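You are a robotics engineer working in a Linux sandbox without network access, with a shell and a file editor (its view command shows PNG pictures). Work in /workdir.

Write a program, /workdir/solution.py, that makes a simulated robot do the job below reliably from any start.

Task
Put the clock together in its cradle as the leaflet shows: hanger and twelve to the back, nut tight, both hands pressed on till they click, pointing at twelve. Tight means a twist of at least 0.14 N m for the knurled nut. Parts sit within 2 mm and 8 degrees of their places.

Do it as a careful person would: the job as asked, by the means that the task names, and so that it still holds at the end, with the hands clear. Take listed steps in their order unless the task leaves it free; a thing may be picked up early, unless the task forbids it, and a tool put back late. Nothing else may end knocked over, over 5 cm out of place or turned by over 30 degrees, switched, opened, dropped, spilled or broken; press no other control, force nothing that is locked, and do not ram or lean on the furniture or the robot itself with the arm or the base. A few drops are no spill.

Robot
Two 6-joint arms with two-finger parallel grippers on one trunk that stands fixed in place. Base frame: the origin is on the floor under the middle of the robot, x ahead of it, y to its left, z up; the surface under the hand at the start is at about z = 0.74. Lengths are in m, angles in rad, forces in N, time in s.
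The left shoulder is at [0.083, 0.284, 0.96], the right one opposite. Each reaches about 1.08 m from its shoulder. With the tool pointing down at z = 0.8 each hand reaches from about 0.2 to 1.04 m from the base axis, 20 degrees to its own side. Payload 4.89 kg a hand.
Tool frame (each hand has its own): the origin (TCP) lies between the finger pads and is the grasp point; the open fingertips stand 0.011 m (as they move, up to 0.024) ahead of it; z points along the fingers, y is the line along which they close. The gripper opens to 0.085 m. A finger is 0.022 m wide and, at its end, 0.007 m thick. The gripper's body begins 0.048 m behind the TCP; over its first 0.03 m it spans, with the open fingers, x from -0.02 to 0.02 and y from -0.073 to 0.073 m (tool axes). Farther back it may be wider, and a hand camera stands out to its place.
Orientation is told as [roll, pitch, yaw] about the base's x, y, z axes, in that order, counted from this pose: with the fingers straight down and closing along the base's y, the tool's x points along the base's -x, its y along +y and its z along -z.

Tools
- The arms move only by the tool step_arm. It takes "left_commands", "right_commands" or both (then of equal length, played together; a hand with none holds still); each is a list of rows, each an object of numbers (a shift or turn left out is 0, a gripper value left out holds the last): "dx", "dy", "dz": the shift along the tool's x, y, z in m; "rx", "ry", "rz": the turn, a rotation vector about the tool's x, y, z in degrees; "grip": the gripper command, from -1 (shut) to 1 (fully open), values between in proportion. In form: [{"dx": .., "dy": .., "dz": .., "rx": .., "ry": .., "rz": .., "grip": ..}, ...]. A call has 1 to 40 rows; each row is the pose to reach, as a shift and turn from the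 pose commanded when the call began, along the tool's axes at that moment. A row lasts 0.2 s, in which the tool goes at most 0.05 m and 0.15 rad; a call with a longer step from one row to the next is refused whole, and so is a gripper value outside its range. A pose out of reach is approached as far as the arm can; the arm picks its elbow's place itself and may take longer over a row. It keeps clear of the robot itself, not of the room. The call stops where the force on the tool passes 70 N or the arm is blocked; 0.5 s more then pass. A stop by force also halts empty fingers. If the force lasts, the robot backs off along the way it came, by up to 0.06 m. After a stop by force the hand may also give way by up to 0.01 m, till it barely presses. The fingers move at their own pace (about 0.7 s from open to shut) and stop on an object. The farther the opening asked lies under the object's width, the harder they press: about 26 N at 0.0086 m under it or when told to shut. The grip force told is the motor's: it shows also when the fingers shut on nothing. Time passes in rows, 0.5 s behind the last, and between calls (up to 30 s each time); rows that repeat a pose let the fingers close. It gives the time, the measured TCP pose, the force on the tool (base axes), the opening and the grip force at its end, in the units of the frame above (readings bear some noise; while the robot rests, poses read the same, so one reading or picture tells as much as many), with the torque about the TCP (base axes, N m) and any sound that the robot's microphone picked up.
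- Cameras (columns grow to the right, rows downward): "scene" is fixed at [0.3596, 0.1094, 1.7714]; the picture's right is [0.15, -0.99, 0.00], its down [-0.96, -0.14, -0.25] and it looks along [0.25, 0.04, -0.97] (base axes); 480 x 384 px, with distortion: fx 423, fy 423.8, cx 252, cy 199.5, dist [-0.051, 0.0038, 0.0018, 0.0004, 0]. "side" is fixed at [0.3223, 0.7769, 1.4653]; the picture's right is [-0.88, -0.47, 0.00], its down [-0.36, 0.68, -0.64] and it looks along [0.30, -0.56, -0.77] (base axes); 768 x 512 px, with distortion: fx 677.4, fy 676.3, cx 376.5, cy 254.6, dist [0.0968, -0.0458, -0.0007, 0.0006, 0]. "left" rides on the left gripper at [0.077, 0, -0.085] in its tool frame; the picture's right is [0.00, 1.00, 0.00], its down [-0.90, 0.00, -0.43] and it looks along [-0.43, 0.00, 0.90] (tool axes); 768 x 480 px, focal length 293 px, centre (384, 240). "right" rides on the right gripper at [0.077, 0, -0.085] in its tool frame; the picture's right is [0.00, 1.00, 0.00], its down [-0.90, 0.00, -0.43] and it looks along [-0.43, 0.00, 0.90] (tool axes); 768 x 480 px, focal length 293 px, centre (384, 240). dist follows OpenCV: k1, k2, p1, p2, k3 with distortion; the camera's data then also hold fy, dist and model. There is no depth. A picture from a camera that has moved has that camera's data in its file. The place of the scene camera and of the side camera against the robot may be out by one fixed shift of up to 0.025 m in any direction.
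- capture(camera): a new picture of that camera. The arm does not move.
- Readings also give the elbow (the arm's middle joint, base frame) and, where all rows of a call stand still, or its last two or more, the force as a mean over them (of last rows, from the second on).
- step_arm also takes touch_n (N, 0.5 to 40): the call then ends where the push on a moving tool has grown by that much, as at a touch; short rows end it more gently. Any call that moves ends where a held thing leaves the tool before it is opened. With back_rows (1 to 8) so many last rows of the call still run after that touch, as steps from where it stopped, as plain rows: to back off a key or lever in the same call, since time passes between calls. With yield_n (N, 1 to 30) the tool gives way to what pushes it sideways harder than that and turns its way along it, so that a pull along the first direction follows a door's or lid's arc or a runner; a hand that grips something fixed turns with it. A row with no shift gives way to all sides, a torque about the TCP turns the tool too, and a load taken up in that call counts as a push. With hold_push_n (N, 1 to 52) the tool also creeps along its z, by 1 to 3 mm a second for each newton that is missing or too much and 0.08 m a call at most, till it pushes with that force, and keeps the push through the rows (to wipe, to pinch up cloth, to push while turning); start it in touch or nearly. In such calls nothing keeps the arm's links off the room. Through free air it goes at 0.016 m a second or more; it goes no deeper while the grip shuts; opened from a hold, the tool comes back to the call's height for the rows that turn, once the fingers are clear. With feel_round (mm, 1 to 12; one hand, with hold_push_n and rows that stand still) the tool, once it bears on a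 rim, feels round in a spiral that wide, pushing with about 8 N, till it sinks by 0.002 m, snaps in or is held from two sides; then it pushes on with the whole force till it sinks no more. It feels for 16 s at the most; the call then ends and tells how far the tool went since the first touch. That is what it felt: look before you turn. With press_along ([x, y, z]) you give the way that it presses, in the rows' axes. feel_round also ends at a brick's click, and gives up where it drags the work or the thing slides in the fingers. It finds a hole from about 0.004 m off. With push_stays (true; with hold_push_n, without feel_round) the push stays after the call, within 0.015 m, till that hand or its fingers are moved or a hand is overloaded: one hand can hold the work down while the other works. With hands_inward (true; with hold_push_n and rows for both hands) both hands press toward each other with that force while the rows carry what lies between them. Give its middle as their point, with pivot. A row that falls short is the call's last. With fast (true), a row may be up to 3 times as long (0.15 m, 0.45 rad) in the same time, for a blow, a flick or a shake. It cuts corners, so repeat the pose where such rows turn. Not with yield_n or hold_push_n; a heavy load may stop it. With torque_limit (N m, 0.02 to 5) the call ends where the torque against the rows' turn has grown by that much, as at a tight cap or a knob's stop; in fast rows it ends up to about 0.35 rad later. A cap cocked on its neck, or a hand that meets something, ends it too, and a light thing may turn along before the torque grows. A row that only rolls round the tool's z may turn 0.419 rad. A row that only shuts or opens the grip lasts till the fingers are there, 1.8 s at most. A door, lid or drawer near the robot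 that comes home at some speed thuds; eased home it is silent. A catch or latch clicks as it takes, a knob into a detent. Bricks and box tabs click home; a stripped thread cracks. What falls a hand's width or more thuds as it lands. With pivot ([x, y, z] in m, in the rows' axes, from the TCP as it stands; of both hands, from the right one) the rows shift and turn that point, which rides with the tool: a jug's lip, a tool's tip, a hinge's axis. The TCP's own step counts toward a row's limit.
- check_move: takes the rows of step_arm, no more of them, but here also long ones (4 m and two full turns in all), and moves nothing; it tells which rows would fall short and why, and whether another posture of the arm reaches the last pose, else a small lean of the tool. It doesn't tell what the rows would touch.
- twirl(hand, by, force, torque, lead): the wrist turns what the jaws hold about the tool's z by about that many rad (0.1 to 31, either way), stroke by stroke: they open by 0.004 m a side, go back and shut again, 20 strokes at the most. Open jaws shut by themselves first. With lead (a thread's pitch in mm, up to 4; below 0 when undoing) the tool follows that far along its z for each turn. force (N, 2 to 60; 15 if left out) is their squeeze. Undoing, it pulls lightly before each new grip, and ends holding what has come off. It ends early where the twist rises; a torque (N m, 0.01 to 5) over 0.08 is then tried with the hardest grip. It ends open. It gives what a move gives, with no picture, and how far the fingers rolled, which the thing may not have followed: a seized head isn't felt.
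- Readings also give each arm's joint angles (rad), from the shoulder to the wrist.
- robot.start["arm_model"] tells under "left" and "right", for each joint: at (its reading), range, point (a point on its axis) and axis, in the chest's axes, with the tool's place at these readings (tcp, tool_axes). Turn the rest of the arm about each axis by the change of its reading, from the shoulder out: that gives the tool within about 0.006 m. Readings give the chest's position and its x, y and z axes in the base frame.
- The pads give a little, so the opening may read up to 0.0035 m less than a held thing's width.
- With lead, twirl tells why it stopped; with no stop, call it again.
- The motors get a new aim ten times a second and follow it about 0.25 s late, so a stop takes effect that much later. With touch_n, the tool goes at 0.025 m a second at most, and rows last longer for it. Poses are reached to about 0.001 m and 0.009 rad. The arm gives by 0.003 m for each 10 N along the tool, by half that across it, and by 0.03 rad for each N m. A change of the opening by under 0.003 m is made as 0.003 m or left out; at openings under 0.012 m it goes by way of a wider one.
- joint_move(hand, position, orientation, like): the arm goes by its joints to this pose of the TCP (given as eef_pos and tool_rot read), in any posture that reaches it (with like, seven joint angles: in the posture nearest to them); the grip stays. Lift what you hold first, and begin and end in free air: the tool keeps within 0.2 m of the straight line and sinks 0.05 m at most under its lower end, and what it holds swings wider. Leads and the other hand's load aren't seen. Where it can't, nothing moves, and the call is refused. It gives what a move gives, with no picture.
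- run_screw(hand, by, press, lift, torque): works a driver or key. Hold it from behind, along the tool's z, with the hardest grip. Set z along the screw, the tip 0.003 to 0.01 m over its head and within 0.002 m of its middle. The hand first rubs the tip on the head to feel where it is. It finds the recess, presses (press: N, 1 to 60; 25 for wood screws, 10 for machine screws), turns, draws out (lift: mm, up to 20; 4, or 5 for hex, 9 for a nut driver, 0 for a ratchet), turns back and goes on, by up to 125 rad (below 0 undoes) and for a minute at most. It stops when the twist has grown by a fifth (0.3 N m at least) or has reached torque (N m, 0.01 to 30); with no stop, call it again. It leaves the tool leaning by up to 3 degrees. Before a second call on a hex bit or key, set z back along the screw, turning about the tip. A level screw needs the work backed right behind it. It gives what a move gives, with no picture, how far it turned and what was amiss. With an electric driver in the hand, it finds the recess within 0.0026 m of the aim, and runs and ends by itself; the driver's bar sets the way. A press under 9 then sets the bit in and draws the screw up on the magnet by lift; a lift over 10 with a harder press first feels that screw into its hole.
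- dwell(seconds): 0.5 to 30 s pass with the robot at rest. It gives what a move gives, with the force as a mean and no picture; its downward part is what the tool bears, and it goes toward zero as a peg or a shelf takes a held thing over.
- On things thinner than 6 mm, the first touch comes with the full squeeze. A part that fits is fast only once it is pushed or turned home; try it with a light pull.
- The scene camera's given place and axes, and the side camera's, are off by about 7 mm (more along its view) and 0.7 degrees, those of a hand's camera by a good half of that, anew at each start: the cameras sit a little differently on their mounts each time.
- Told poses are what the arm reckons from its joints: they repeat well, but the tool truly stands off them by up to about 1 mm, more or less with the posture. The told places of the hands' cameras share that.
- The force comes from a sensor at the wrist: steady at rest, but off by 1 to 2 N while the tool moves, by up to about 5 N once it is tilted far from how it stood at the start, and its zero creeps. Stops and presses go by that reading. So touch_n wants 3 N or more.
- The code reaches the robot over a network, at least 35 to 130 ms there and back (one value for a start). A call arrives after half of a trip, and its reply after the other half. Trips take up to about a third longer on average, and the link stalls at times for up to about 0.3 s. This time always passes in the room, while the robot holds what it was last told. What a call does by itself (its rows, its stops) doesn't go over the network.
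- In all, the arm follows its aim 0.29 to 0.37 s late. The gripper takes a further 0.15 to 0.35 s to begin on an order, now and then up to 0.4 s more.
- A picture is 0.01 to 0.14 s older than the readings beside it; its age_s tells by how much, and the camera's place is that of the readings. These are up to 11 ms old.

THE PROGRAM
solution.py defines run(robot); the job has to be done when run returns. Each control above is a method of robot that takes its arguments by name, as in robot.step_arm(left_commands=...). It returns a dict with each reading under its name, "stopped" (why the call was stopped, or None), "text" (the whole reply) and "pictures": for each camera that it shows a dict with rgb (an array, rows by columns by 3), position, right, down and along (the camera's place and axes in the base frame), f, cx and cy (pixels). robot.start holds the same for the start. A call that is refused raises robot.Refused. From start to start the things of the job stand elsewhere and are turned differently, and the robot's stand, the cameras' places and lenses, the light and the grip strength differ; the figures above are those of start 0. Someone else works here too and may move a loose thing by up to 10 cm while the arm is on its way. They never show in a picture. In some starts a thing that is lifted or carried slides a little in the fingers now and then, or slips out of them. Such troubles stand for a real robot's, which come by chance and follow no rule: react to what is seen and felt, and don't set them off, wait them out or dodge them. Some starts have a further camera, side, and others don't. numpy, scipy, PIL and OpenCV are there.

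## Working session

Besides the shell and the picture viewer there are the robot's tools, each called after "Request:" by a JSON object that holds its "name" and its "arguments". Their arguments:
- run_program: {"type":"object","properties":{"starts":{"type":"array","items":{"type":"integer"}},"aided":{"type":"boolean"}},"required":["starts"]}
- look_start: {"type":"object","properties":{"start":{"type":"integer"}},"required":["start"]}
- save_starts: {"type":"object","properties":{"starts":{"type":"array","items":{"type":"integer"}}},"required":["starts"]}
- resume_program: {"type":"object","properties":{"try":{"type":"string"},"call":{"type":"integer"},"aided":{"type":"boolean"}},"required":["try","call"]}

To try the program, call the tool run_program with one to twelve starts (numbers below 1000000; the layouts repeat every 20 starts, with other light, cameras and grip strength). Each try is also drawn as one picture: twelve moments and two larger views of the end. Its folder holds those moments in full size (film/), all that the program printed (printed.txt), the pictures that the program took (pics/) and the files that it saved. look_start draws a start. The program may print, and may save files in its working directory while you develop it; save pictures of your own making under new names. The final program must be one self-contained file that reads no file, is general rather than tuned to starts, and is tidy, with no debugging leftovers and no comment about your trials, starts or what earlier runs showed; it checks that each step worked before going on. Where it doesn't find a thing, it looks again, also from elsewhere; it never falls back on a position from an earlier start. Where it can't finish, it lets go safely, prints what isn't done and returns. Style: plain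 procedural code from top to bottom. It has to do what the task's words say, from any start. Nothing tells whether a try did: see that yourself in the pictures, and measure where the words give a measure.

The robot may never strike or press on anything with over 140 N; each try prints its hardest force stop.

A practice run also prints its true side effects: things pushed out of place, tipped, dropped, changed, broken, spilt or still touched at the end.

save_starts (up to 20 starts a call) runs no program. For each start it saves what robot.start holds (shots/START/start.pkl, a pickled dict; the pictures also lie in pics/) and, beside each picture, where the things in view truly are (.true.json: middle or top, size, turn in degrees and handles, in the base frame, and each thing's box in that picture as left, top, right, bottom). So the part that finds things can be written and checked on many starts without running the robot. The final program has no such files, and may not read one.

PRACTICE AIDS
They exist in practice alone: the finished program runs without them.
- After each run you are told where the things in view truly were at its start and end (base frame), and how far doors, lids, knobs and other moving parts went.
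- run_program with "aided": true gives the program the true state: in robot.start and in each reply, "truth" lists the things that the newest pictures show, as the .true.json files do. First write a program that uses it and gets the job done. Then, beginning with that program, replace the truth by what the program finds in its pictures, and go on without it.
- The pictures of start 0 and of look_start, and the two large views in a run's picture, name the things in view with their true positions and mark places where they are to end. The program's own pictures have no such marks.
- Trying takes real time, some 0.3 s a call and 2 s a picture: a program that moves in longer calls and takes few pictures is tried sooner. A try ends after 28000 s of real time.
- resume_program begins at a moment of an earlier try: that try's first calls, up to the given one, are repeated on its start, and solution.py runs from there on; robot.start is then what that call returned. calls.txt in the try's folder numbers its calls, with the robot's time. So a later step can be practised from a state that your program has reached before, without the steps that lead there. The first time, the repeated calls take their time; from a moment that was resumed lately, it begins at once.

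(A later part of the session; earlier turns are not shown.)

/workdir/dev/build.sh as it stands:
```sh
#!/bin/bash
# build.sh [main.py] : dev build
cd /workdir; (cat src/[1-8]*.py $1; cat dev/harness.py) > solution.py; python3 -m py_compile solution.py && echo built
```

```bash
cd /workdir; cat src/70_dial.py src/80_steps.py
```

```text
PINCH_RADIUS = 0.08             # of the TCP from the dial's middle
DIAL_LEAD = 0.055               # tightening the nut turns the dial back by about this much
LEVEL_POSTURE = [0.5, 0.2, 0.0, 1.9, 0.53, -1.57]       # tool level, wrist above it
DOWN_POSTURE = [0.13, 0.09, 0.0, 1.71, 1.8, 1.57, 0.13]
SWAP_PLACE = [0.58, -0.1, 1.16]                         # free air in which the wrist can turn over


def level_pose(dial, way, skew, side):
    """The level tool heading this way, with the dial's rim between its fingers."""
    place = dial[:3, 3] - 0.0027 * UP - PINCH_RADIUS * heading(way - skew)
    return tool_pose(place, way - side * np.pi / 2, 0.0, side * np.pi / 2)


def swap_pose(side):
    return tool_pose(SWAP_PLACE, 0.6 - side * np.pi / 2, 0.0, side * np.pi / 2)


def room_round(pose, obstacles):
    """The least gap between the level tool and these upright posts, each given as place and radius."""
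    body = [((0, 0, -back), 0.045 if back < 0.16 else 0.06) for back in np.arange(0.06, 0.27, 0.02)]
    body.append((CAMERA_PLACE, 0.04))
    places = pose[:3] + np.array([point for point, _ in body]) @ tool_axes(pose).T
    radii = np.array([radius for _, radius in body])
    return min(np.min(np.linalg.norm(places[:, :2] - place[:2], axis=1) - radii) - radius for place, radius in obstacles)


def ease_of(pose):
    """How far the level tool is from where the right arm cramps or comes near the trunk."""
    way = tool_axes(pose)[:, 2]
    wrist = pose[:3] - 0.242 * way
    ahead, distance = bearing('right', wrist)
    bend = wrap(np.arctan2(way[1], way[0]) - ahead)
    return min(wrist[0] - 0.25, 0.86 - distance, 0.15 * (1.25 - abs(bend - 0.13)))


def plan_pinch(start, end):
    """The roomiest way to pinch the dial's rim so that it can be taken from start to end."""
    spin = wrap(yaw_of(end) - yaw_of(start))
    cradle, rest = (end[:3, 3], 0.05), (world['rest'][:3, 3], 0.05)
    loose = [(world[kind][:3, 3], 0.0) for kind in ('brass washer', 'nut', *HANDS) if kind in world]
    plans = []
    for side in (1, -1):
        for way in np.radians(np.arange(-30, 91, 5)):
            for skew in np.radians(np.arange(-40, 41, 10)):
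                take, leave = level_pose(start, way, skew, side), level_pose(end, way + spin, skew, side)
                poses = [backed(take, 0.045), *np.linspace(take, leave, 5), backed(leave, 0.045)]
                room = min(min(room_round(pose, [cradle]) for pose in poses), min(ease_of(pose) for pose in poses),
                           min(room_round(pose, [rest] + loose) for pose in poses[-2:]))
                plans.append((min(room, 0.04) + 0.1 * room - 0.015 * abs(skew) + 0.002 * side, room, take))
    _, room, take = max(plans, key=lambda plan: plan[0])
    log('plan', take[:3] * 1000, np.degrees(take[3:]), room)
    if room < -0.01 or start[2, 3] < 0.8:
        raise Trouble('there is no room to pinch the dial')
    return take


def turn_wrist(robot, goal, posture):
    note(robot.joint_move(hand='right', position=goal[:3].tolist(), orientation=goal[3:].tolist(), like=posture))
    aim['right'] = goal.copy()
    aim['right'] = read_pose('right')


def watch_from(robot, place):
    """Put the left camera straight above a place, with its gripper out of the right one's way."""
    pose = tool_pose(place + 0.2 * UP, bearing('left', place)[0] + 1.5, 0.4445)
    pose[:3] -= tool_axes(pose) @ (CAMERA_PLACE + mount['left'][:3])
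    travel(robot, 'left', pose)


def watch_dial(robot, expected):
    """The dial's pose as the left camera sees it."""
    view, edges = look(robot, 'left'), SHAPES['dial']['edges']
    pose, support = fit([view], edges, [], snap([view], edges, [], expected, 0.006, 0.002), [0.003] * 3 + [0.05] * 3)
    log('dial seen', pose, 'expected', expected, support)
    keep('dial', view, pose)
    if support < 0.55:
        pose = measure([view], 'dial', expected[:3, 3], 0.1)
    if pose is None:
        raise Trouble('the dial is out of sight')
    return pose


def check_pinch(robot):
    """Note how the dial sits in the right hand. Gives its pose."""
    if not holding('right', 'dial'):
        raise Trouble('the dial has slipped out')
    dial = watch_dial(robot, tool_frame('right') @ carried['right'][1])
    carried['right'] = 'dial', np.linalg.inv(tool_frame('right')) @ dial
    return dial


def pinch_dial(robot, end):
    """Take the dial by its rim with the right tool level."""
    locate(robot, 'dial')
    dial = world['dial']
    world.setdefault('rest', dial)
    take = plan_pinch(dial, end)
    side = np.sign(take[3])
    watch_from(robot, dial[:3, 3])
    go(robot, 'right', tool_pose(SWAP_PLACE))
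    turn_wrist(robot, swap_pose(side), LEVEL_POSTURE + [-side * 1.57])
    set_jaws(robot, 'right', 0.024)
    go(robot, 'right', raised(backed(take, 0.045), 0.17), raised(backed(take, 0.045), 0.06))
    for goal in (backed(take, 0.045), take):
        if np.linalg.norm(watch_dial(robot, dial)[:2, 3] - dial[:2, 3]) > 0.004:
            raise Trouble('the dial has been moved')
        if approach(robot, 'right', goal, touch=5.0, step=0.005):
            raise Trouble('something is in the way of the dial\'s rim')
    if not shut_on(robot, 'right', 'dial'):
        raise Trouble('the dial could not be gripped')
    carried['right'] = 'dial', np.linalg.inv(tool_frame('right')) @ dial
    world['dial'] = check_pinch(robot)


def carry_dial(robot):
    """The right hand takes the dial to the shaft, guided by the left camera."""
    place = world['movement'][:3, 3]
    views = views_from_above(robot, 'left', place)
    watch_from(robot, seat_of('dial')[:3, 3])
    shaft, support = refine(views + [look(robot, 'left')], 'movement', world['movement'])
    log('left movement', shaft, support)
    if support < 0.35:
        raise Trouble('the left camera does not find the shaft')
    end = frame(shaft[:3, 3] + SEATS['dial'] * UP, turn([0, 0, yaw_of(shaft) + DIAL_LEAD]))
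    pinch_dial(robot, end)
    watch_from(robot, end[:3, 3])
    go(robot, 'right', raised(aim['right'], 0.045), step=0.01)
    for _ in range(3):
        for gap in (0.042, 0.034, 0.034, 0.018, 0.018, -0.002):
            goal = raised(pose_of(end @ np.linalg.inv(carried['right'][1]), aim['right'][5]), gap)
            if gap > PIN_TOP:
                touched = not move(robot, 'right', goal, step=0.02)
            else:
                touched = approach(robot, 'right', goal, touch=3.5)
            dial = check_pinch(robot)
            if touched:
                break
        if dial[2, 3] < end[2, 3] + 0.003:
            world['dial'] = seat_of('dial')
            release(robot, 'right')
            return turn_tool_down(robot)
        go(robot, 'right', raised(aim['right'], end[2, 3] + 0.042 - dial[2, 3]), step=0.01)
    raise Trouble('the dial does not go down to its seat')


def turn_tool_down(robot):
    park(robot, 'left')
    move(robot, 'right', raised(aim['right'], 0.99 - aim['right'][2]), swap_pose(np.sign(aim['right'][3])))
    turn_wrist(robot, tool_pose(SWAP_PLACE), DOWN_POSTURE)


STEPS = ('movement', 'rubber washer', 'dial', 'brass washer', 'nut', 'hour hand', 'minute hand')
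TIGHTENING = 0.2                # N m


def clicked(kind):
    """Whether this hand, and any under it, have clicked on and not popped off again."""
    heard = ' '.join(sounds)
    return heard.count('snap') + heard.count('click') - heard.count('pop') > HANDS.index(kind)


def carry(robot, kind):
    """Take a part from wherever it lies to the cradle, and leave it there."""
    if kind == 'dial':
        return carry_dial(robot)
    hand = pick(robot, kind)
    set_down(robot, hand, kind)
    world[kind] = seat_of(kind)
    release(robot, hand)


def over_nut(robot, rise):
    """Put the open fingers round the nut, with the tool straight."""
    pose = tool_pose(seat_of('nut')[:3, 3] + (TIP - 0.0052 + rise) * UP)
    if aim['right'][2] > pose[2] + 0.01:
        set_jaws(robot, 'right', 0.032)
        travel(robot, 'right', raised(pose, 0.03))
    go(robot, 'right', pose, step=0.01)


def twirl(robot, angle):
    note(robot.twirl(hand='right', by=angle, force=15, torque=TIGHTENING * (1 if angle > 0 else 3),
                     lead=float(np.sign(angle))))
    aim['right'] = read_pose('right')
    return str(now['stopped'] or '')


def tighten_nut(robot):
    """Run the nut down turn by turn till it resists."""
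    for turns in range(12):
        over_nut(robot, 0.0 if turns else 0.002)
        stop = twirl(robot, 2 * np.pi)
        if stop:
            break
    go(robot, 'right', raised(aim['right'], 0.04), step=0.015)
    if 'torque' not in stop:
        raise Trouble('the nut does not come tight')


def tap_down(robot, kind):
    """Stroke down the bush with a fingertip on each side of it, so that no washer hangs there."""
    seat = seat_of(kind)
    set_jaws(robot, 'right', 0.012)
    for yaw in (0.8, -0.8):
        pose = tool_pose(seat[:3, 3] + (TIP + 0.001) * UP, yaw)
        travel(robot, 'right', raised(pose, 0.035))
        touched = approach(robot, 'right', pose, touch=8.0)
        log('tap', touched, (read_pose('right') - pose) * 1000)
        go(robot, 'right', raised(pose, 0.035), step=0.015)
        if not touched:
            return


def press_hand(robot, kind):
    """Press on a hand's hub with the fingertips, one on each side of the pin, till it clicks."""
    seat = seat_of(kind)
    pose = tool_pose(seat[:3, 3] + TIP * UP, yaw_of(seat))
    set_jaws(robot, 'right', 0.008)
    travel(robot, 'right', raised(pose, 0.015))
    approach(robot, 'right', raised(pose, -0.002))
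    for force in (18.0, 26.0, 34.0):
        if not clicked(kind):
            push(robot, 'right', force)
    go(robot, 'right', raised(aim['right'], 0.05), step=0.015)
    if not clicked(kind):
        raise Trouble(f'the {kind} did not click')


def askew(kind):
    """The turn that would make a seated part point to the back."""
    return wrap(yaw_of(seat_of(kind)) - yaw_of(world[kind]))


def roll_tool(robot, angle, **options):
    goal = aim['right'] + [0, 0, 0, 0, 0, angle]
    play(robot, 'right', path(aim['right'], goal, 0.01) + [goal] * 2, **options)
    aim['right'] = read_pose('right')


def turn_hand(robot, kind):
    """Take a seated hand by its hub and turn it to twelve."""
    pose = tool_pose(world[kind][:3, 3] + (TIP - 0.005) * UP, wrap(2 * yaw_of(world[kind])) / 2 + HUB_FLATS)
    set_jaws(robot, 'right', 0.024)
    travel(robot, 'right', raised(pose, 0.02))
    if not approach(robot, 'right', pose) and shut_on(robot, 'right', kind):
        roll_tool(robot, askew(kind), torque_limit=0.15)
    set_jaws(robot, 'right', 0.024)
    go(robot, 'right', raised(aim['right'], 0.04), step=0.015)


def turn_dial(robot):
    """Turn the loose dial's twelve to the back, with a fingertip on each side of the shaft."""
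    angle = askew('dial') + DIAL_LEAD
    pose = tool_pose(world['dial'][:3, 3] + TIP * UP, -angle / 2)
    set_jaws(robot, 'right', 0.044)
    travel(robot, 'right', raised(pose, 0.035))
    if approach(robot, 'right', raised(pose, -0.005)):
        roll_tool(robot, angle, hold_push_n=8.0)
    go(robot, 'right', raised(aim['right'], 0.05), step=0.015)


def on_seat(robot, kind, rise=0.0):
    """Look whether a part sits on its seat, or this far above it. If so, note how it and the shaft now lie."""
    seat, shape = frame(rise * UP) @ seat_of(kind), SHAPES[kind]
    set_jaws(robot, 'right', 0.05)
    views = views_from_above(robot, 'right', seat[:3, 3], 0.11 if kind in ('movement', 'dial') else 0.07, (1.0, 0.0, -1.0))
    if kind == 'rubber washer':
        return rubber_shows(views, seat)
    pose, support = refine(views, kind, orient(views, kind, seat))
    colour = agreement(views, shape['cues'][:1], pose[None, :3, 3], pose[None, :3, :3])[0]
    off = pose[:3, 3] - seat[:3, 3]
    log('on seat', kind, pose, 'off', off * 1000, 'support', support, 'colour', colour)
    keep(kind, views[-1], pose)
    if min(support, colour) < 0.4 or np.linalg.norm(off[:2]) > 0.003 or abs(off[2]) > 0.0022 or tilt_of(pose) > 0.11:
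        return False
    if kind == 'movement' and abs(wrap(yaw_of(pose) - yaw_of(seat))) > 0.1:
        return False
    world[kind] = pose
    if kind in ('brass washer', 'nut') and not rise:
        world['movement'][2, 3] += off[2]
    if kind in HANDS:
        world['movement'][:2, 3] = pose[:2, 3]
    else:
        posts = [(radius, max(low, SEATS.get(kind, 0.0) + rise + 0.001), high) for radius, low, high in SHAFT]
        world['movement'] = fit(views, [], posts, world['movement'], [0.001] * 2 + [1e-5] * 4)[0]
    if kind == 'nut':
        world['dial'] = refine(views, 'dial', orient(views, 'dial', world['dial']))[0]
        log('dial', world['dial'])
    log('shaft', world['movement'])
    return True


def let_go(robot):
    """Put back whatever is held, and lift the empty fingers clear."""
    for hand in list(carried):
        kind = carried[hand][0]
        shut_on(robot, hand, kind)
        if loaded(hand):
            put_down(robot, hand)
        else:
            world[kind] = frame(np.r_[read_pose(hand)[:2], LOW])
            del carried[hand]
    if abs(aim['right'][3]) > 1:
        set_jaws(robot, 'right', 0.024)
        approach(robot, 'right', backed(aim['right'], 0.04), touch=8.0)
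        turn_tool_down(robot)
    for hand in aim:
        move(robot, hand, raised(aim[hand], max(0.0, TRAVEL_HEIGHT - aim[hand][2])))


def set_straight(robot, kind):
    """Turn what points amiss. Gives whether all pointed right as it was."""
    if kind in HANDS and abs(askew(kind)) + abs(askew('dial')) / 2 > 0.1:
        turn_hand(robot, kind)
    elif kind == 'nut' and abs(askew('dial')) > 0.1:
        over_nut(robot, 0.0)
        twirl(robot, -np.pi)
        set_jaws(robot, 'right', 0.032)
        go(robot, 'right', raised(aim['right'], 0.04), step=0.015)
        turn_dial(robot)
    elif kind == 'dial' and abs(askew('dial') + DIAL_LEAD) > 0.05:
        turn_dial(robot)
    else:
        return True
    return False


def fit_part(robot, kind):
    """Bring a part, fasten it and check it. After a mishap, begin anew from what is seen."""
    if kind not in HANDS[1:]:
        sounds.clear()
    for attempt in range(6):
        try:
            if not (attempt and any(on_seat(robot, kind, rise) for rise in {0.0, STAND_OFF.get(kind, 0.0)})):
                carry(robot, kind)
            if kind in WASHERS:
                tap_down(robot, kind)
            elif kind == 'nut':
                tighten_nut(robot)
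            elif kind in HANDS and not clicked(kind):
                press_hand(robot, kind)
            if on_seat(robot, kind) and set_straight(robot, kind):
                return
            print(f'The {kind} did not sit right.')
        except (Trouble, robot.Refused) as trouble:
            print(f'With the {kind}: {trouble}.')
            let_go(robot)
    raise Trouble(f'the {kind} could not be fitted')


def run(robot):
    note(robot.start)
    for state in (aim, world, carried):
        state.clear()
    for hand in BASES:
        aim[hand], mount[hand] = read_pose(hand), np.zeros(6)
        set_balance(hand, [look(robot, hand)])
    steps = list(STEPS)
    try:
        find_parts(robot)
        calibrate_camera(robot, 'right', 'rubber washer')
        calibrate_camera(robot, 'left', 'dial')
        while steps:
            checkpoint(steps[0])
            fit_part(robot, steps[0])
            steps.pop(0)
        print('The clock is put together.')
    except (Trouble, robot.Refused) as trouble:
        print(f'Not done: {", ".join(steps)} ({trouble}).')
    try:
        let_go(robot)
        for hand in BASES:
            park(robot, hand)
    except (Trouble, robot.Refused) as trouble:
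        print(f'The arms could not be parked ({trouble}).')
```

```bash
cd /workdir; cat dev/harness.py dev/inj.py dev/r1.py dev/last.sh dev/sub.py
```

```text
# ---- development harness
import pickle, time as _time, os, builtins
np.set_printoptions(precision=1, suppress=True, linewidth=220)
KEPT = []; ROBOT = []; LOG = open('log.txt', 'w'); T0 = _time.time()
NAMES = {'clock movement': 'movement', 'poured clock face': 'dial', 'knurled nut': 'nut'}
def _fmt(a):
    if isinstance(a, np.ndarray) and a.shape == (4, 4):
        return '%s yaw %.1f tilt %.1f' % (a[:3, 3] * 1000, np.degrees(yaw_of(a)), np.degrees(tilt_of(a)))
    if isinstance(a, (float, np.floating)): return '%.3f' % a
    return str(a)
def log(*a): builtins.print('[%d]' % Proxy.n, *map(_fmt, a), file=LOG, flush=True)
def print(*a): log('PRINT', *a); builtins.print('[%d]' % Proxy.n, *a)
def keep(name, view, pose=None):
    KEPT.append((Proxy.n, name, {k: v for k, v in view.items() if k in ('hand', 'rgb', 'f', 'centre', 'opening', 'place', 'axes', 'truth')}, pose))
    t = view.get('truth', {}).get(name.replace(' in hand', ''))
    if t and pose is not None:
        log('      truth', name, np.array(t['centre']) * 1000, 'yaw', (t['yaw'] + 270) % 360 - 180, 'tilt', t['tilt'], 'z', t['foot_top_z'])
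class Proxy:
    n = 0; truth = {}
    def __init__(s, r): s.r = r; s.start = r.start; s.Refused = r.Refused; s.f = open('trace.txt', 'w')
    def __getattr__(s, name):
        def call(**k):
            try: o = getattr(s.r, name)(**k)
            except s.r.Refused as e:
                log('REFUSED', name, str(e)[:300]); raise
            Proxy.n += 1
            if name == 'capture':
                t = o.get('truth') or []
                if isinstance(t, dict): t = t.get('things', [])
                Proxy.truth = {NAMES.get(x['name'], x['name']): x for x in t}
            if name not in ('capture', 'check_move'):
                h = k.get('hand') or ('left' if 'left_commands' in k else 'right')
                line = '%d %s %s t%.0f p%s r%s F%s w%.1f g%.0f %s' % (Proxy.n, name, h[0], o['time'], np.array(o[h + '_eef_pos']) * 1000, np.degrees(o[h + '_tool_rot']), np.array(o[h + '_wrist_force']), o[h + '_width'] * 1000, o[h + '_grip_force'], {a: b for a, b in k.items() if 'commands' not in a and a not in ('hand', 'like')} or '')
                extra = [l for l in o['text'].split('\n') if not l.startswith(('left', 'right', 'time', 'chest', 'truth')) and 'joints allow' not in l]
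                s.f.write(line + ' | ' + ' '.join(extra) + '\n'); s.f.flush()
                if (o['stopped'] and 'as much as was asked' not in o['text']) or 'heard' in o['text'] or 'feel_round' in k or VERBOSE: log('   ', line, '|', ' '.join(extra)[:400])
            return o
        return call
VERBOSE = False
STATE = ('aim', 'mount', 'balance', 'world', 'now', 'carried')
def checkpoint(name, **more):
    d = {k: {a: b for a, b in globals()[k].items() if a not in ('pictures', 'truth')} for k in STATE}
    pickle.dump((Proxy.n, d, more), open('cp_%s.pkl' % name.replace(' ', '_'), 'wb')); log('==== checkpoint', name, 'robot t', now.get('time'), 'real', _time.time() - T0)
def restore(path):
    Proxy.n, d, more = pickle.load(open(path, 'rb'))
    for k in STATE: globals()[k].update(d.get(k, {}))
    now.update(ROBOT[0].start)
    for h in aim: aim[h] = read_pose(h)
    return more
if 'main' not in globals(): main = run
def run(robot):
    ROBOT.append(robot)
    try: main(Proxy(robot))
    finally:
        log('end, real', _time.time() - T0)
        pickle.dump((KEPT, mount, balance), open('kept.pkl', 'wb'))
_look = look
def look(robot, hand):
    v = _look(robot, hand); v['truth'] = Proxy.truth; keep('view', v); return v
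def show(robot, kind, *a):
    look(robot, 'right'); t=Proxy.truth.get(kind); m=Proxy.truth.get('movement')
    builtins.print('[%d]' % Proxy.n, *a, kind, t and (t['centre'],t['yaw'],t['tilt']), 'mov', m and (m['yaw'], m['tilt']))
    return t
def drop_at(robot, kind, place, yaw=0.0, pitch=0.0, roll=0.0, rel=False):
    """dev: carry the part to a place and let it fall; then react as to a slip"""
    hand = pick(robot, kind)
    try:
        if rel: place, yaw = aim[hand][:3] + place, aim[hand][5] + yaw
        travel(robot, hand, tool_pose(place, yaw, pitch, roll), place[2] if rel else 0.89)
        set_jaws(robot, hand, 0.04); robot.dwell(seconds=2)
        go(robot, hand, tool_pose(np.r_[place[:2], max(place[2], 0.88)]))
    except Trouble as e: builtins.print('real', e)
    show(robot, kind, 'dropped')
    let_go(robot)
def fit_show(robot, kind):
    try: fit_part(robot, kind)
    except Trouble as e: builtins.print('FAILED', e)
    show(robot, kind, 'fitted')
_restore = None
def add_board():
    world.setdefault('board', frame(np.mean([world[k][:3, 3] for k in HANDS], 0) - 0.03 * world['hour hand'][:3, 0]))
def main(robot):
    restore('/workdir/runs/035_start15/cp_hour_hand.pkl'); add_board()
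    c = world['cradle'][:3, 3]
    drop_at(robot, 'hour hand', [0.645, -0.052, 0.785], -0.15)
    fit_show(robot, 'hour hand')
    checkpoint('minute hand')
    hand = pick(robot, 'minute hand')
    turn_over(robot, hand, 'minute hand'); show(robot, 'minute hand', 'over')
    fit_show(robot, 'minute hand')
#!/bin/bash
cd /workdir; d=$(ls -d runs/*|tail -1); grep -v "truth" $d/log.txt | grep -E "${1:-.}" | cut -c1-${2:-200}
def sub(p,a,b):
    p='/workdir/src/'+p; s=open(p).read(); assert a in s,(p,a); open(p,'w').write(s.replace(a,b,1))
def cut(p,a,b,new):
    """replace from a up to (not including) b"""
    p='/workdir/src/'+p; s=open(p).read(); i=s.index(a); j=s.index(b,i+1) if b else len(s); open(p,'w').write(s[:i]+new+s[j:])
```

```bash
cd /workdir; rm -rf runs/0[0-2]*/pics runs/03[0-9]*/pics runs/040*/pics; dev/build.sh; du -sh runs
```

```text
built
5.1G	runs
```

Request:
{"name": "run_program", "arguments": {"starts": [33,41,42,43,44,46,47,48], "aided": true}}

```text
start 33: the program ran to its end; ended at 758 s after 332 calls; force stops 0; side effects: none; picture: runs/041_start33/film.png
truly, at the start (base frame, m): clock movement middle [0.831, -0.236, 0.763], turned 60.0 degrees; rubber washer middle [0.547, -0.22, 0.756], turned -86.0 degrees; poured clock face middle [0.756, 0.149, 0.818], turned -75.0 degrees; brass washer middle [0.551, -0.275, 0.756], turned -86.0 degrees; knurled nut middle [0.621, -0.443, 0.744], turned -113.0 degrees; hour hand middle [0.657, -0.237, 0.758], turned -86.0 degrees; minute hand middle [0.672, -0.296, 0.758], turned -86.0 degrees; dial rest middle [0.756, 0.149, 0.777], turned -103.0 degrees; clock parts board middle [0.619, -0.27, 0.747], turned -86.0 degrees
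truly, at the end (base frame, m): clock movement middle [0.746, -0.03, 0.825], turned -90.0 degrees; rubber washer middle [0.736, -0.03, 0.819], turned -122.0 degrees; poured clock face middle [0.736, -0.03, 0.823], turned -90.0 degrees; brass washer middle [0.736, -0.029, 0.827], turned -105.0 degrees; knurled nut middle [0.735, -0.03, 0.831], turned -144.0 degrees; hour hand middle [0.754, -0.03, 0.839], turned -90.0 degrees; minute hand middle [0.765, -0.031, 0.846], turned -91.0 degrees
[327] The clock is put together.

start 41: the program ran to its end; ended at 783 s after 344 calls; force stops 0; side effects: none; picture: runs/041_start41/film.png
truly, at the start (base frame, m): clock movement middle [0.603, 0.015, 0.763], turned 23.0 degrees; rubber washer middle [0.492, -0.085, 0.756], turned -95.0 degrees; poured clock face middle [0.53, 0.257, 0.818], turned -86.0 degrees; brass washer middle [0.488, -0.14, 0.756], turned -95.0 degrees; knurled nut middle [0.425, -0.277, 0.744], turned -167.0 degrees; hour hand middle [0.598, -0.119, 0.758], turned -95.0 degrees; minute hand middle [0.604, -0.18, 0.758], turned -95.0 degrees; leaflet middle [0.847, 0.188, 0.873], turned -103.0 degrees; clock parts board middle [0.555, -0.146, 0.747], turned -95.0 degrees; dial rest middle [0.53, 0.257, 0.777], turned -114.0 degrees
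truly, at the end (base frame, m): clock movement middle [0.646, 0.12, 0.825], turned -91.0 degrees; rubber washer middle [0.636, 0.12, 0.819], turned -137.0 degrees; poured clock face middle [0.636, 0.121, 0.823], turned -94.0 degrees; brass washer middle [0.636, 0.12, 0.827], turned -140.0 degrees; knurled nut middle [0.635, 0.12, 0.831], turned 154.0 degrees; hour hand middle [0.654, 0.119, 0.839], turned -94.0 degrees; minute hand middle [0.665, 0.118, 0.846], turned -93.0 degrees
[340] The clock is put together.

start 42: the program ran to its end; ended at 850 s after 397 calls; force stops 0; side effects: none; picture: runs/041_start42/film.png
truly, at the start (base frame, m): clock movement middle [0.531, 0.123, 0.763], turned -18.0 degrees; rubber washer middle [0.593, -0.028, 0.756], turned -120.0 degrees; poured clock face middle [0.645, 0.463, 0.818], turned -63.0 degrees; brass washer middle [0.565, -0.076, 0.756], turned -120.0 degrees; knurled nut middle [0.59, -0.277, 0.744], turned -137.0 degrees; hour hand middle [0.674, -0.104, 0.758], turned -120.0 degrees; minute hand middle [0.653, -0.162, 0.758], turned -120.0 degrees; clock parts board middle [0.624, -0.11, 0.747], turned -120.0 degrees; dial rest middle [0.645, 0.463, 0.777], turned -91.0 degrees
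truly, at the end (base frame, m): clock movement middle [0.646, 0.169, 0.825], turned -92.0 degrees; rubber washer middle [0.635, 0.169, 0.819], turned 122.0 degrees; poured clock face middle [0.635, 0.17, 0.823], turned -95.0 degrees; brass washer middle [0.635, 0.17, 0.827], turned -172.0 degrees; knurled nut middle [0.635, 0.17, 0.831], turned 174.0 degrees; hour hand middle [0.653, 0.168, 0.839], turned -94.0 degrees; minute hand middle [0.664, 0.169, 0.846], turned -91.0 degrees; dial rest middle [0.645, 0.463, 0.777], turned -91.0 degrees
[210] With the dial: it found no way there; nothing moved.
[377] The minute hand did not sit right.
[391] The clock is put together.

start 43: the program ran to its end; ended at 743 s after 327 calls; force stops 0; side effects: none; picture: runs/041_start43/film.png
truly, at the start (base frame, m): clock movement middle [0.697, -0.079, 0.763], turned 176.0 degrees; rubber washer middle [0.699, -0.209, 0.756], turned -90.0 degrees; poured clock face middle [0.694, 0.279, 0.818], turned -91.0 degrees; brass washer middle [0.699, -0.264, 0.756], turned -90.0 degrees; knurled nut middle [0.637, -0.281, 0.744], turned -119.0 degrees; hour hand middle [0.808, -0.234, 0.758], turned -90.0 degrees; minute hand middle [0.818, -0.294, 0.758], turned -90.0 degrees; dial rest middle [0.694, 0.279, 0.777], turned -119.0 degrees; clock parts board middle [0.767, -0.264, 0.747], turned -90.0 degrees
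truly, at the end (base frame, m): clock movement middle [0.747, 0.07, 0.825], turned -90.0 degrees; rubber washer middle [0.736, 0.069, 0.819], turned -118.0 degrees; poured clock face middle [0.735, 0.07, 0.823], turned -93.0 degrees; brass washer middle [0.736, 0.07, 0.827], turned -117.0 degrees; knurled nut middle [0.736, 0.07, 0.831], turned -156.0 degrees; hour hand middle [0.754, 0.069, 0.839], turned -92.0 degrees; minute hand middle [0.765, 0.069, 0.846], turned -92.0 degrees
[323] The clock is put together.

start 44: the program ran to its end; ended at 780 s after 338 calls; force stops 0; side effects: none; picture: runs/041_start44/film.png
truly, at the start (base frame, m): clock movement middle [0.761, 0.035, 0.763], turned 16.0 degrees; rubber washer middle [0.571, -0.209, 0.756], turned -69.0 degrees; poured clock face middle [0.618, 0.271, 0.818], turned -77.0 degrees; brass washer middle [0.59, -0.261, 0.756], turned -69.0 degrees; knurled nut middle [0.655, -0.451, 0.744], turned -143.0 degrees; hour hand middle [0.681, -0.194, 0.758], turned -69.0 degrees; minute hand middle [0.713, -0.246, 0.758], turned -69.0 degrees; dial rest middle [0.618, 0.271, 0.777], turned -105.0 degrees; clock parts board middle [0.654, -0.236, 0.747], turned -69.0 degrees
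truly, at the end (base frame, m): clock movement middle [0.696, -0.03, 0.825], turned -89.0 degrees; rubber washer middle [0.686, -0.03, 0.819], turned -95.0 degrees; poured clock face middle [0.686, -0.029, 0.823], turned -89.0 degrees; brass washer middle [0.685, -0.03, 0.827], turned -102.0 degrees; knurled nut middle [0.685, -0.03, 0.831], turned -171.0 degrees; hour hand middle [0.704, -0.03, 0.839], turned -90.0 degrees; minute hand middle [0.715, -0.029, 0.846], turned -89.0 degrees
[334] The clock is put together.

start 46: the program ran to its end; ended at 770 s after 346 calls; force stops 0; side effects: none; picture: runs/041_start46/film.png
truly, at the start (base frame, m): clock movement middle [0.442, -0.104, 0.763], turned -172.0 degrees; rubber washer middle [0.658, -0.288, 0.756], turned -87.0 degrees; poured clock face middle [0.487, 0.212, 0.818], turned -77.0 degrees; brass washer middle [0.661, -0.342, 0.756], turned -87.0 degrees; knurled nut middle [0.707, -0.367, 0.752], turned 94.0 degrees; hour hand middle [0.768, -0.307, 0.758], turned -87.0 degrees; minute hand middle [0.782, -0.366, 0.758], turned -87.0 degrees; dial rest middle [0.487, 0.212, 0.777], turned -105.0 degrees; leaflet middle [0.802, 0.056, 0.873], turned -84.0 degrees; clock parts board middle [0.729, -0.339, 0.747], turned -87.0 degrees
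truly, at the end (base frame, m): clock movement middle [0.596, 0.02, 0.825], turned -89.0 degrees; rubber washer middle [0.586, 0.02, 0.819], turned -117.0 degrees; poured clock face middle [0.586, 0.02, 0.823], turned -90.0 degrees; brass washer middle [0.585, 0.02, 0.827], turned -112.0 degrees; knurled nut middle [0.585, 0.02, 0.831], turned 63.0 degrees; hour hand middle [0.604, 0.02, 0.839], turned -90.0 degrees; minute hand middle [0.615, 0.02, 0.846], turned -91.0 degrees
[342] The clock is put together.

start 47: the program ran to its end; ended at 775 s after 352 calls; force stops 0; side effects: none; picture: runs/041_start47/film.png
truly, at the start (base frame, m): clock movement middle [0.607, 0.099, 0.763], turned 31.0 degrees; rubber washer middle [0.508, -0.24, 0.756], turned -92.0 degrees; poured clock face middle [0.577, 0.266, 0.818], turned -28.0 degrees; brass washer middle [0.506, -0.295, 0.756], turned -92.0 degrees; knurled nut middle [0.714, -0.336, 0.744], turned -38.0 degrees; hour hand middle [0.616, -0.269, 0.758], turned -92.0 degrees; minute hand middle [0.624, -0.329, 0.758], turned -92.0 degrees; dial rest middle [0.577, 0.266, 0.777], turned -56.0 degrees; clock parts board middle [0.574, -0.298, 0.747], turned -92.0 degrees; leaflet middle [0.896, 0.1, 0.873], turned -85.0 degrees
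truly, at the end (base frame, m): clock movement middle [0.696, 0.02, 0.825], turned -88.0 degrees; rubber washer middle [0.685, 0.021, 0.819], turned -114.0 degrees; poured clock face middle [0.685, 0.021, 0.823], turned -88.0 degrees; brass washer middle [0.685, 0.02, 0.827], turned -117.0 degrees; knurled nut middle [0.685, 0.02, 0.831], turned -69.0 degrees; hour hand middle [0.704, 0.02, 0.838], turned -90.0 degrees; minute hand middle [0.715, 0.02, 0.846], turned -90.0 degrees
[301] The hour hand did not sit right.
[347] The clock is put together.

start 48: the program ran to its end; ended at 747 s after 328 calls; force stops 0; side effects: none; picture: runs/041_start48/film.png
truly, at the start (base frame, m): clock movement middle [0.581, 0.056, 0.763], turned 30.0 degrees; rubber washer middle [0.555, -0.121, 0.756], turned -83.0 degrees; poured clock face middle [0.657, 0.432, 0.818], turned -60.0 degrees; brass washer middle [0.562, -0.175, 0.756], turned -83.0 degrees; knurled nut middle [0.751, -0.363, 0.744], turned 112.0 degrees; hour hand middle [0.666, -0.132, 0.758], turned -83.0 degrees; minute hand middle [0.684, -0.19, 0.758], turned -83.0 degrees; dial rest middle [0.657, 0.432, 0.777], turned -88.0 degrees; clock parts board middle [0.629, -0.167, 0.747], turned -83.0 degrees; leaflet middle [0.95, 0.189, 0.873], turned -74.0 degrees
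truly, at the end (base frame, m): clock movement middle [0.696, 0.17, 0.825], turned -89.0 degrees; rubber washer middle [0.686, 0.17, 0.819], turned -117.0 degrees; poured clock face middle [0.686, 0.17, 0.823], turned -89.0 degrees; brass washer middle [0.686, 0.17, 0.827], turned -120.0 degrees; knurled nut middle [0.685, 0.17, 0.831], turned 71.0 degrees; hour hand middle [0.704, 0.17, 0.839], turned -89.0 degrees; minute hand middle [0.715, 0.169, 0.846], turned -91.0 degrees; dial rest middle [0.657, 0.432, 0.777], turned -88.0 degrees
[324] The clock is put together.
```

```bash
cd /workdir; grep -v truth runs/041_start42/log.txt | sed -n '/checkpoint dial/,/checkpoint brass/p' | cut -c1-230 | head -50; echo; grep -v truth runs/041_start42/log.txt | sed -n '/checkpoint nut/,$p' | cut -c1-200 | grep -E "dial|on seat|PRINT|in hand|heard|pushed|lowered" | head -40
```

```text
[164] ==== checkpoint dial robot t 274.800 real 280.585
[166] miss right [ 1.1 -0.2 -1.   2.   2.  -2. ]
[173] left movement [635.  169.7 817.4] yaw 0.0 tilt 0.0 0.630
[177] locate dial [645.4 463.  820.3] yaw 26.5 tilt 0.0
[177] plan [572.9 429.2 817.6] [ 90.   0. -45.] 0.038
[180] miss right [-1.8  1.  -0.8  0.   2.  -2. ]
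[184] miss right [ 1.1  1.2  0.8  0.2 -2.  -4.6]
[186] dial seen [645.2 462.7 820.4] yaw 26.6 tilt 0.2 expected [645.4 463.  820.3] yaw 26.5 tilt 0.0 0.744
[188] dial seen [645.2 462.7 820.4] yaw 26.6 tilt 0.1 expected [645.4 463.  820.3] yaw 26.5 tilt 0.0 0.762
[191] dial seen [645.2 462.8 820.5] yaw 26.5 tilt 0.4 expected [645.4 463.  820.3] yaw 26.5 tilt 0.0 0.702
[195] dial seen [634.8 169.9 867.6] yaw 3.2 tilt 0.4 expected [635.1 169.6 867.6] yaw 3.1 tilt 0.1 0.632
[197] dial seen [634.9 169.7 859.2] yaw 3.1 tilt 0.3 expected [634.9 169.8 859.3] yaw 3.2 tilt 0.2 0.664
[199] dial seen [634.9 169.7 859. ] yaw 3.1 tilt 0.2 expected [634.9 169.7 859. ] yaw 3.1 tilt 0.3 0.661
[201] dial seen [635.9 169.7 843.6] yaw 3.1 tilt 0.2 expected [635.7 169.6 844. ] yaw 3.1 tilt 0.1 0.683
[203] dial seen [635.9 169.7 843.7] yaw 3.1 tilt 0.3 expected [636.  169.7 843.7] yaw 3.1 tilt 0.2 0.684
[205] dial seen [635.2 169.8 825.2] yaw 3.1 tilt 0.8 expected [635.1 169.8 824.6] yaw 3.1 tilt 0.5 0.728
[208] miss left [-1.3 -1.4  1.   5.   2.   2. ]
[210] REFUSED joint_move it found no way there; nothing moved
[210] PRINT With the dial: it found no way there; nothing moved.
[223] on seat dial [635.3 169.2 824.7] yaw 3.2 tilt 0.0 off [0.7 0.4 0.3] support 0.706 colour 0.809
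[223] shaft [634.8 169.5 816.4] yaw -0.3 tilt 0.0
[230] on seat dial [635.  169.6 824.8] yaw 3.2 tilt 0.0 off [0.2 0.1 0.4] support 0.721 colour 0.804
[230] shaft [634.4 170.  816.4] yaw -0.3 tilt 0.0
[230] ==== checkpoint brass washer robot t 396.200 real 402.142

[274] in hand nut [-0.   0.1 18.2] was [-0.2  0.2 18.2] [ 590.5 -276.8  771.8] yaw -0.1 tilt 0.8 support 0.728 0.743 slide 0.242
[277] in hand nut [ 0.   0.2 18.2] was [-0.   0.1 18.2] [633.8 169.9 866. ] yaw -30.5 tilt 1.9 support 0.699 0.704 slide 0.024
[279] lowered [ 0.5 -0.1  0.5  0.   0.  -3.3]
[305] on seat nut [635.2 169.8 834.6] yaw -0.3 tilt 0.0 off [0.8 0.2 0.5] support 0.716 colour 0.780
[305] dial [635.  169.4 825.1] yaw -1.3 tilt 0.0
[318] in hand hour hand [ 0.3  0.2 18.7] was [ 0.2  0.4 18.6] [657.7 -94.9 784.9] yaw -30.5 tilt 2.4 support 0.673 0.690 slide 0.226
[321] in hand hour hand [ 0.2  0.3 18.7] was [ 0.3  0.2 18.7] [634.7 170.1 865.8] yaw -0.9 tilt 0.3 support 0.773 0.776 slide 0.103
[323] lowered [ 0.5  0.2 -0.1  3.   0.  -1.2]
[329]     329 step_arm r t738 p[635.4 170.1 866. ] r[ 0.2 -0.1 -0.8] F[-4.6 -2.9 18.4] w8.8 g0 {'hold_push_n': 18.0} | heard: snap
[337] on seat hour hand [635.5 170.1 842.2] yaw -0.7 tilt 0.0 off [0.4 0.3 0.5] support 0.657 colour 0.933
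[350] in hand minute hand [ 0.1  0.2 18.7] was [-0.5  0.2 18.7] [ 626.9 -146.5  786.4] yaw -63.6 tilt 1.3 support 0.667 0.683 slide 0.485
[353] in hand minute hand [ 0.2  0.2 18.7] was [ 0.1  0.2 18.7] [635.2 169.9 866.3] yaw -17.9 tilt 1.2 support 0.730 0.742 slide 0.107
[355] lowered [-0.2 -0.5  3.8  4.   3.  -2.8]
[356] pushed {'yield_n': 1.0} [-0.8 -1.2  0.2  2.   0.  -1.8]
[362]     362 step_arm r t798 p[635.4 170.4 872.5] r[ 0.1  0.1 -0.9] F[-3.5 -2.2 17.3] w8.4 g0 {'hold_push_n': 18.0} | heard: snap
[370] on seat minute hand [635.4 170.  848.7] yaw 48.0 tilt 0.0 off [-0.1 -0.1  0.2] support 0.700 colour 0.971
[375]     375 step_arm r t819 p[635.1 170.  868. ] r[-0.2  0.1 13.5] F[-0.9  0.3 -0.6] w14.0 g32 {'torque_limit': 0.15} | heard: pop
[376]     376 step_arm r t820 p[635.1 170.  868. ] r[-0.2  0.1 13.5] F[-1.   0.1 -0.3] w24.1 g0  | heard: snap
[377] PRINT The minute hand did not sit right.
[384] on seat minute hand [634.6 169.5 848.7] yaw -0.6 tilt 0.0 off [-0.8 -0.5  0.2] support 0.740 colour 0.963
[391] on seat minute hand [634.8 169.7 848.9] yaw -0.7 tilt 0.0 off [0.2 0.2 0.4] support 0.743 colour 0.963
[391] PRINT The clock is put together.
```

```bash
cd /workdir; grep -v truth runs/041_start47/log.txt | sed -n '/checkpoint hour/,/checkpoint minute/p' | cut -c1-220 | head -40; for s in 33 41 42 43 44 46 47 48; do echo $s; grep -E "on seat (dial|movement)|\] dial \[" runs/041_start$s/log.txt | sed -E 's/off.*//' | cut -c1-90; grep "locate cradle" runs/041_start$s/log.txt | tail -1; done
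```

```text
[261] ==== checkpoint hour hand robot t 624.900 real 913.589
[265] locate hour hand [ 596.9 -268.3  762.1] yaw -2.2 tilt 0.0
[269] low look [ 596.7 -268.4  761.9] yaw -2.1 tilt 0.0 0.752 yaw 12.160 lean 0.000
[271] at depth [-0.   0.2 -0.1  4.   2.  -6.2] 0.730
[273] side 0.735 0.652
[274] in hand hour hand [ 0.3 -0.2 18.1] was [-0.  -0.3 18. ] [ 596.1 -268.6  786.5] yaw -1.9 tilt 0.8 support 0.585 0.615 slide 0.260
[277] in hand hour hand [ 0.3 -0.  18.1] was [ 0.3 -0.2 18.1] [684.9  19.6 865.6] yaw 0.5 tilt 1.9 support 0.677 0.703 slide 0.195
[279] lowered [ 0.3 -0.1  5.2 -2.  -4.  -0.7]
[280] pushed {'yield_n': 1.0} [-0.8 -0.1  0.7 -2.  -5.  -0.7]
[286]     286 step_arm r t670 p[685.6  19.7 866.4] r[0.  0.  0.4] F[-4.5 -2.5 17.9] w8.7 g1 {'hold_push_n': 18.0} | heard: snap
[294] on seat hour hand [685.3  19.9 843. ] yaw -6.8 tilt 0.0 off [0.2 0.3 1. ] support 0.637 colour 0.937
[294] shaft [685.3  19.9 818.3] yaw 0.3 tilt 0.0
[299]     299 step_arm r t691 p[684.7  19.9 862.2] r[ 0.   0.2 14.9] F[-0.2  0.8  1.1] w13.9 g31 {'torque_limit': 0.15} | heard: pop
[300]     300 step_arm r t692 p[684.7  19.9 862.3] r[ 0.   0.2 14.9] F[-0.2  0.7  1.3] w24.1 g0  | heard: snap
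[301] PRINT The hour hand did not sit right.
[308] on seat hour hand [685.1  19.9 841.9] yaw 0.6 tilt 0.0 off [-0.2  0.  -0.1] support 0.660 colour 0.918
[308] shaft [685.1  19.9 818.3] yaw 0.3 tilt 0.0
[315] on seat hour hand [685.1  19.8 842.2] yaw 0.8 tilt 0.0 off [ 0.  -0.2  0.2] support 0.651 colour 0.917
[315] shaft [685.1  19.8 818.3] yaw 0.3 tilt 0.0
[315] ==== checkpoint minute hand robot t 710.800 real 1057.026
33
[19] dial [760.4 151.2 821. ] yaw 0.0 tilt 0.0
[101] on seat movement [735.5 -29.3 817.7] yaw -0.2 tilt 0.0 
[186] on seat dial [735.5 -29.4 825.6] yaw 2.3 tilt 0.0 
[263] dial [735.9 -29.4 825.6] yaw 0.2 tilt 0.0
[75] locate cradle [735.3 -29.8 803.9] yaw -0.1 tilt 0.0
41
[19] dial [529.9 258.2 821. ] yaw 0.0 tilt 0.0
[118] on seat movement [636.2 120.2 817.6] yaw 0.0 tilt 0.0 
[202] on seat dial [635.4 120.8 826.4] yaw 2.8 tilt 0.0 
[275] dial [635.2 120.9 826.5] yaw -5.0 tilt 0.0
[95] locate cradle [635.2 119.9 804.5] yaw -0.1 tilt 0.0
42
[19] dial [646.1 467.2 821. ] yaw 0.0 tilt 0.0
[118] on seat movement [635.6 169.3 816.4] yaw -0.3 tilt 0.0 
[223] on seat dial [635.3 169.2 824.7] yaw 3.2 tilt 0.0 
[230] on seat dial [635.  169.6 824.8] yaw 3.2 tilt 0.0 
[305] dial [635.  169.4 825.1] yaw -1.3 tilt 0.0
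[95] locate cradle [635.  169.6 803.1] yaw 0.0 tilt 0.0
43
[20] dial [688.5 276.6 821. ] yaw 0.0 tilt 0.0
[98] on seat movement [735.6  69.5 816.9] yaw -0.3 tilt 0.0 
[183] on seat dial [735.5  70.2 824.6] yaw 2.8 tilt 0.0 
[258] dial [734.7  69.9 824.8] yaw -3.1 tilt 0.0
[76] locate cradle [734.8  70.1 803.4] yaw -0.0 tilt 0.0
44
[19] dial [615.2 262.3 821. ] yaw 0.0 tilt 0.0
[98] on seat movement [685.2 -29.7 817.2] yaw -0.4 tilt 0.0 
[183] on seat dial [685.6 -29.5 825.4] yaw 2.8 tilt 0.0 
[259] dial [685.4 -29.8 825.4] yaw 1.7 tilt 0.0
[76] locate cradle [685.  -30.3 803.1] yaw -0.1 tilt 0.0
46
[19] dial [482.8 209.2 821. ] yaw 0.0 tilt 0.0
[118] on seat movement [585.5  19.7 816.7] yaw -0.7 tilt 0.0 
[201] on seat dial [585.   19.7 825.5] yaw 2.6 tilt 0.0 
[276] dial [585.1  19.5 825.5] yaw 0.1 tilt 0.0
[93] locate cradle [584.9  19.9 802.5] yaw -0.2 tilt 0.0
47
[19] dial [572.8 265.2 821. ] yaw 0.0 tilt 0.0
[102] on seat movement [685.4  20.3 817.3] yaw 0.3 tilt 0.0 
[186] on seat dial [684.8  20.7 825.2] yaw 3.3 tilt 0.0 
[261] dial [685.1  20.5 825.3] yaw 0.8 tilt 0.0
[77] locate cradle [685.   20.  803.9] yaw 0.0 tilt 0.0
48
[21] dial [656.9 433.2 821. ] yaw 0.0 tilt 0.0
[101] on seat movement [685.4 169.9 816.9] yaw -0.1 tilt 0.0 
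[184] on seat dial [685.3 170.1 825.5] yaw 3.4 tilt 0.0 
[259] dial [685.8 170.  825.6] yaw 1.2 tilt 0.0
[79] locate cradle [685.2 169.7 803.5] yaw 0.1 tilt 0.0
```

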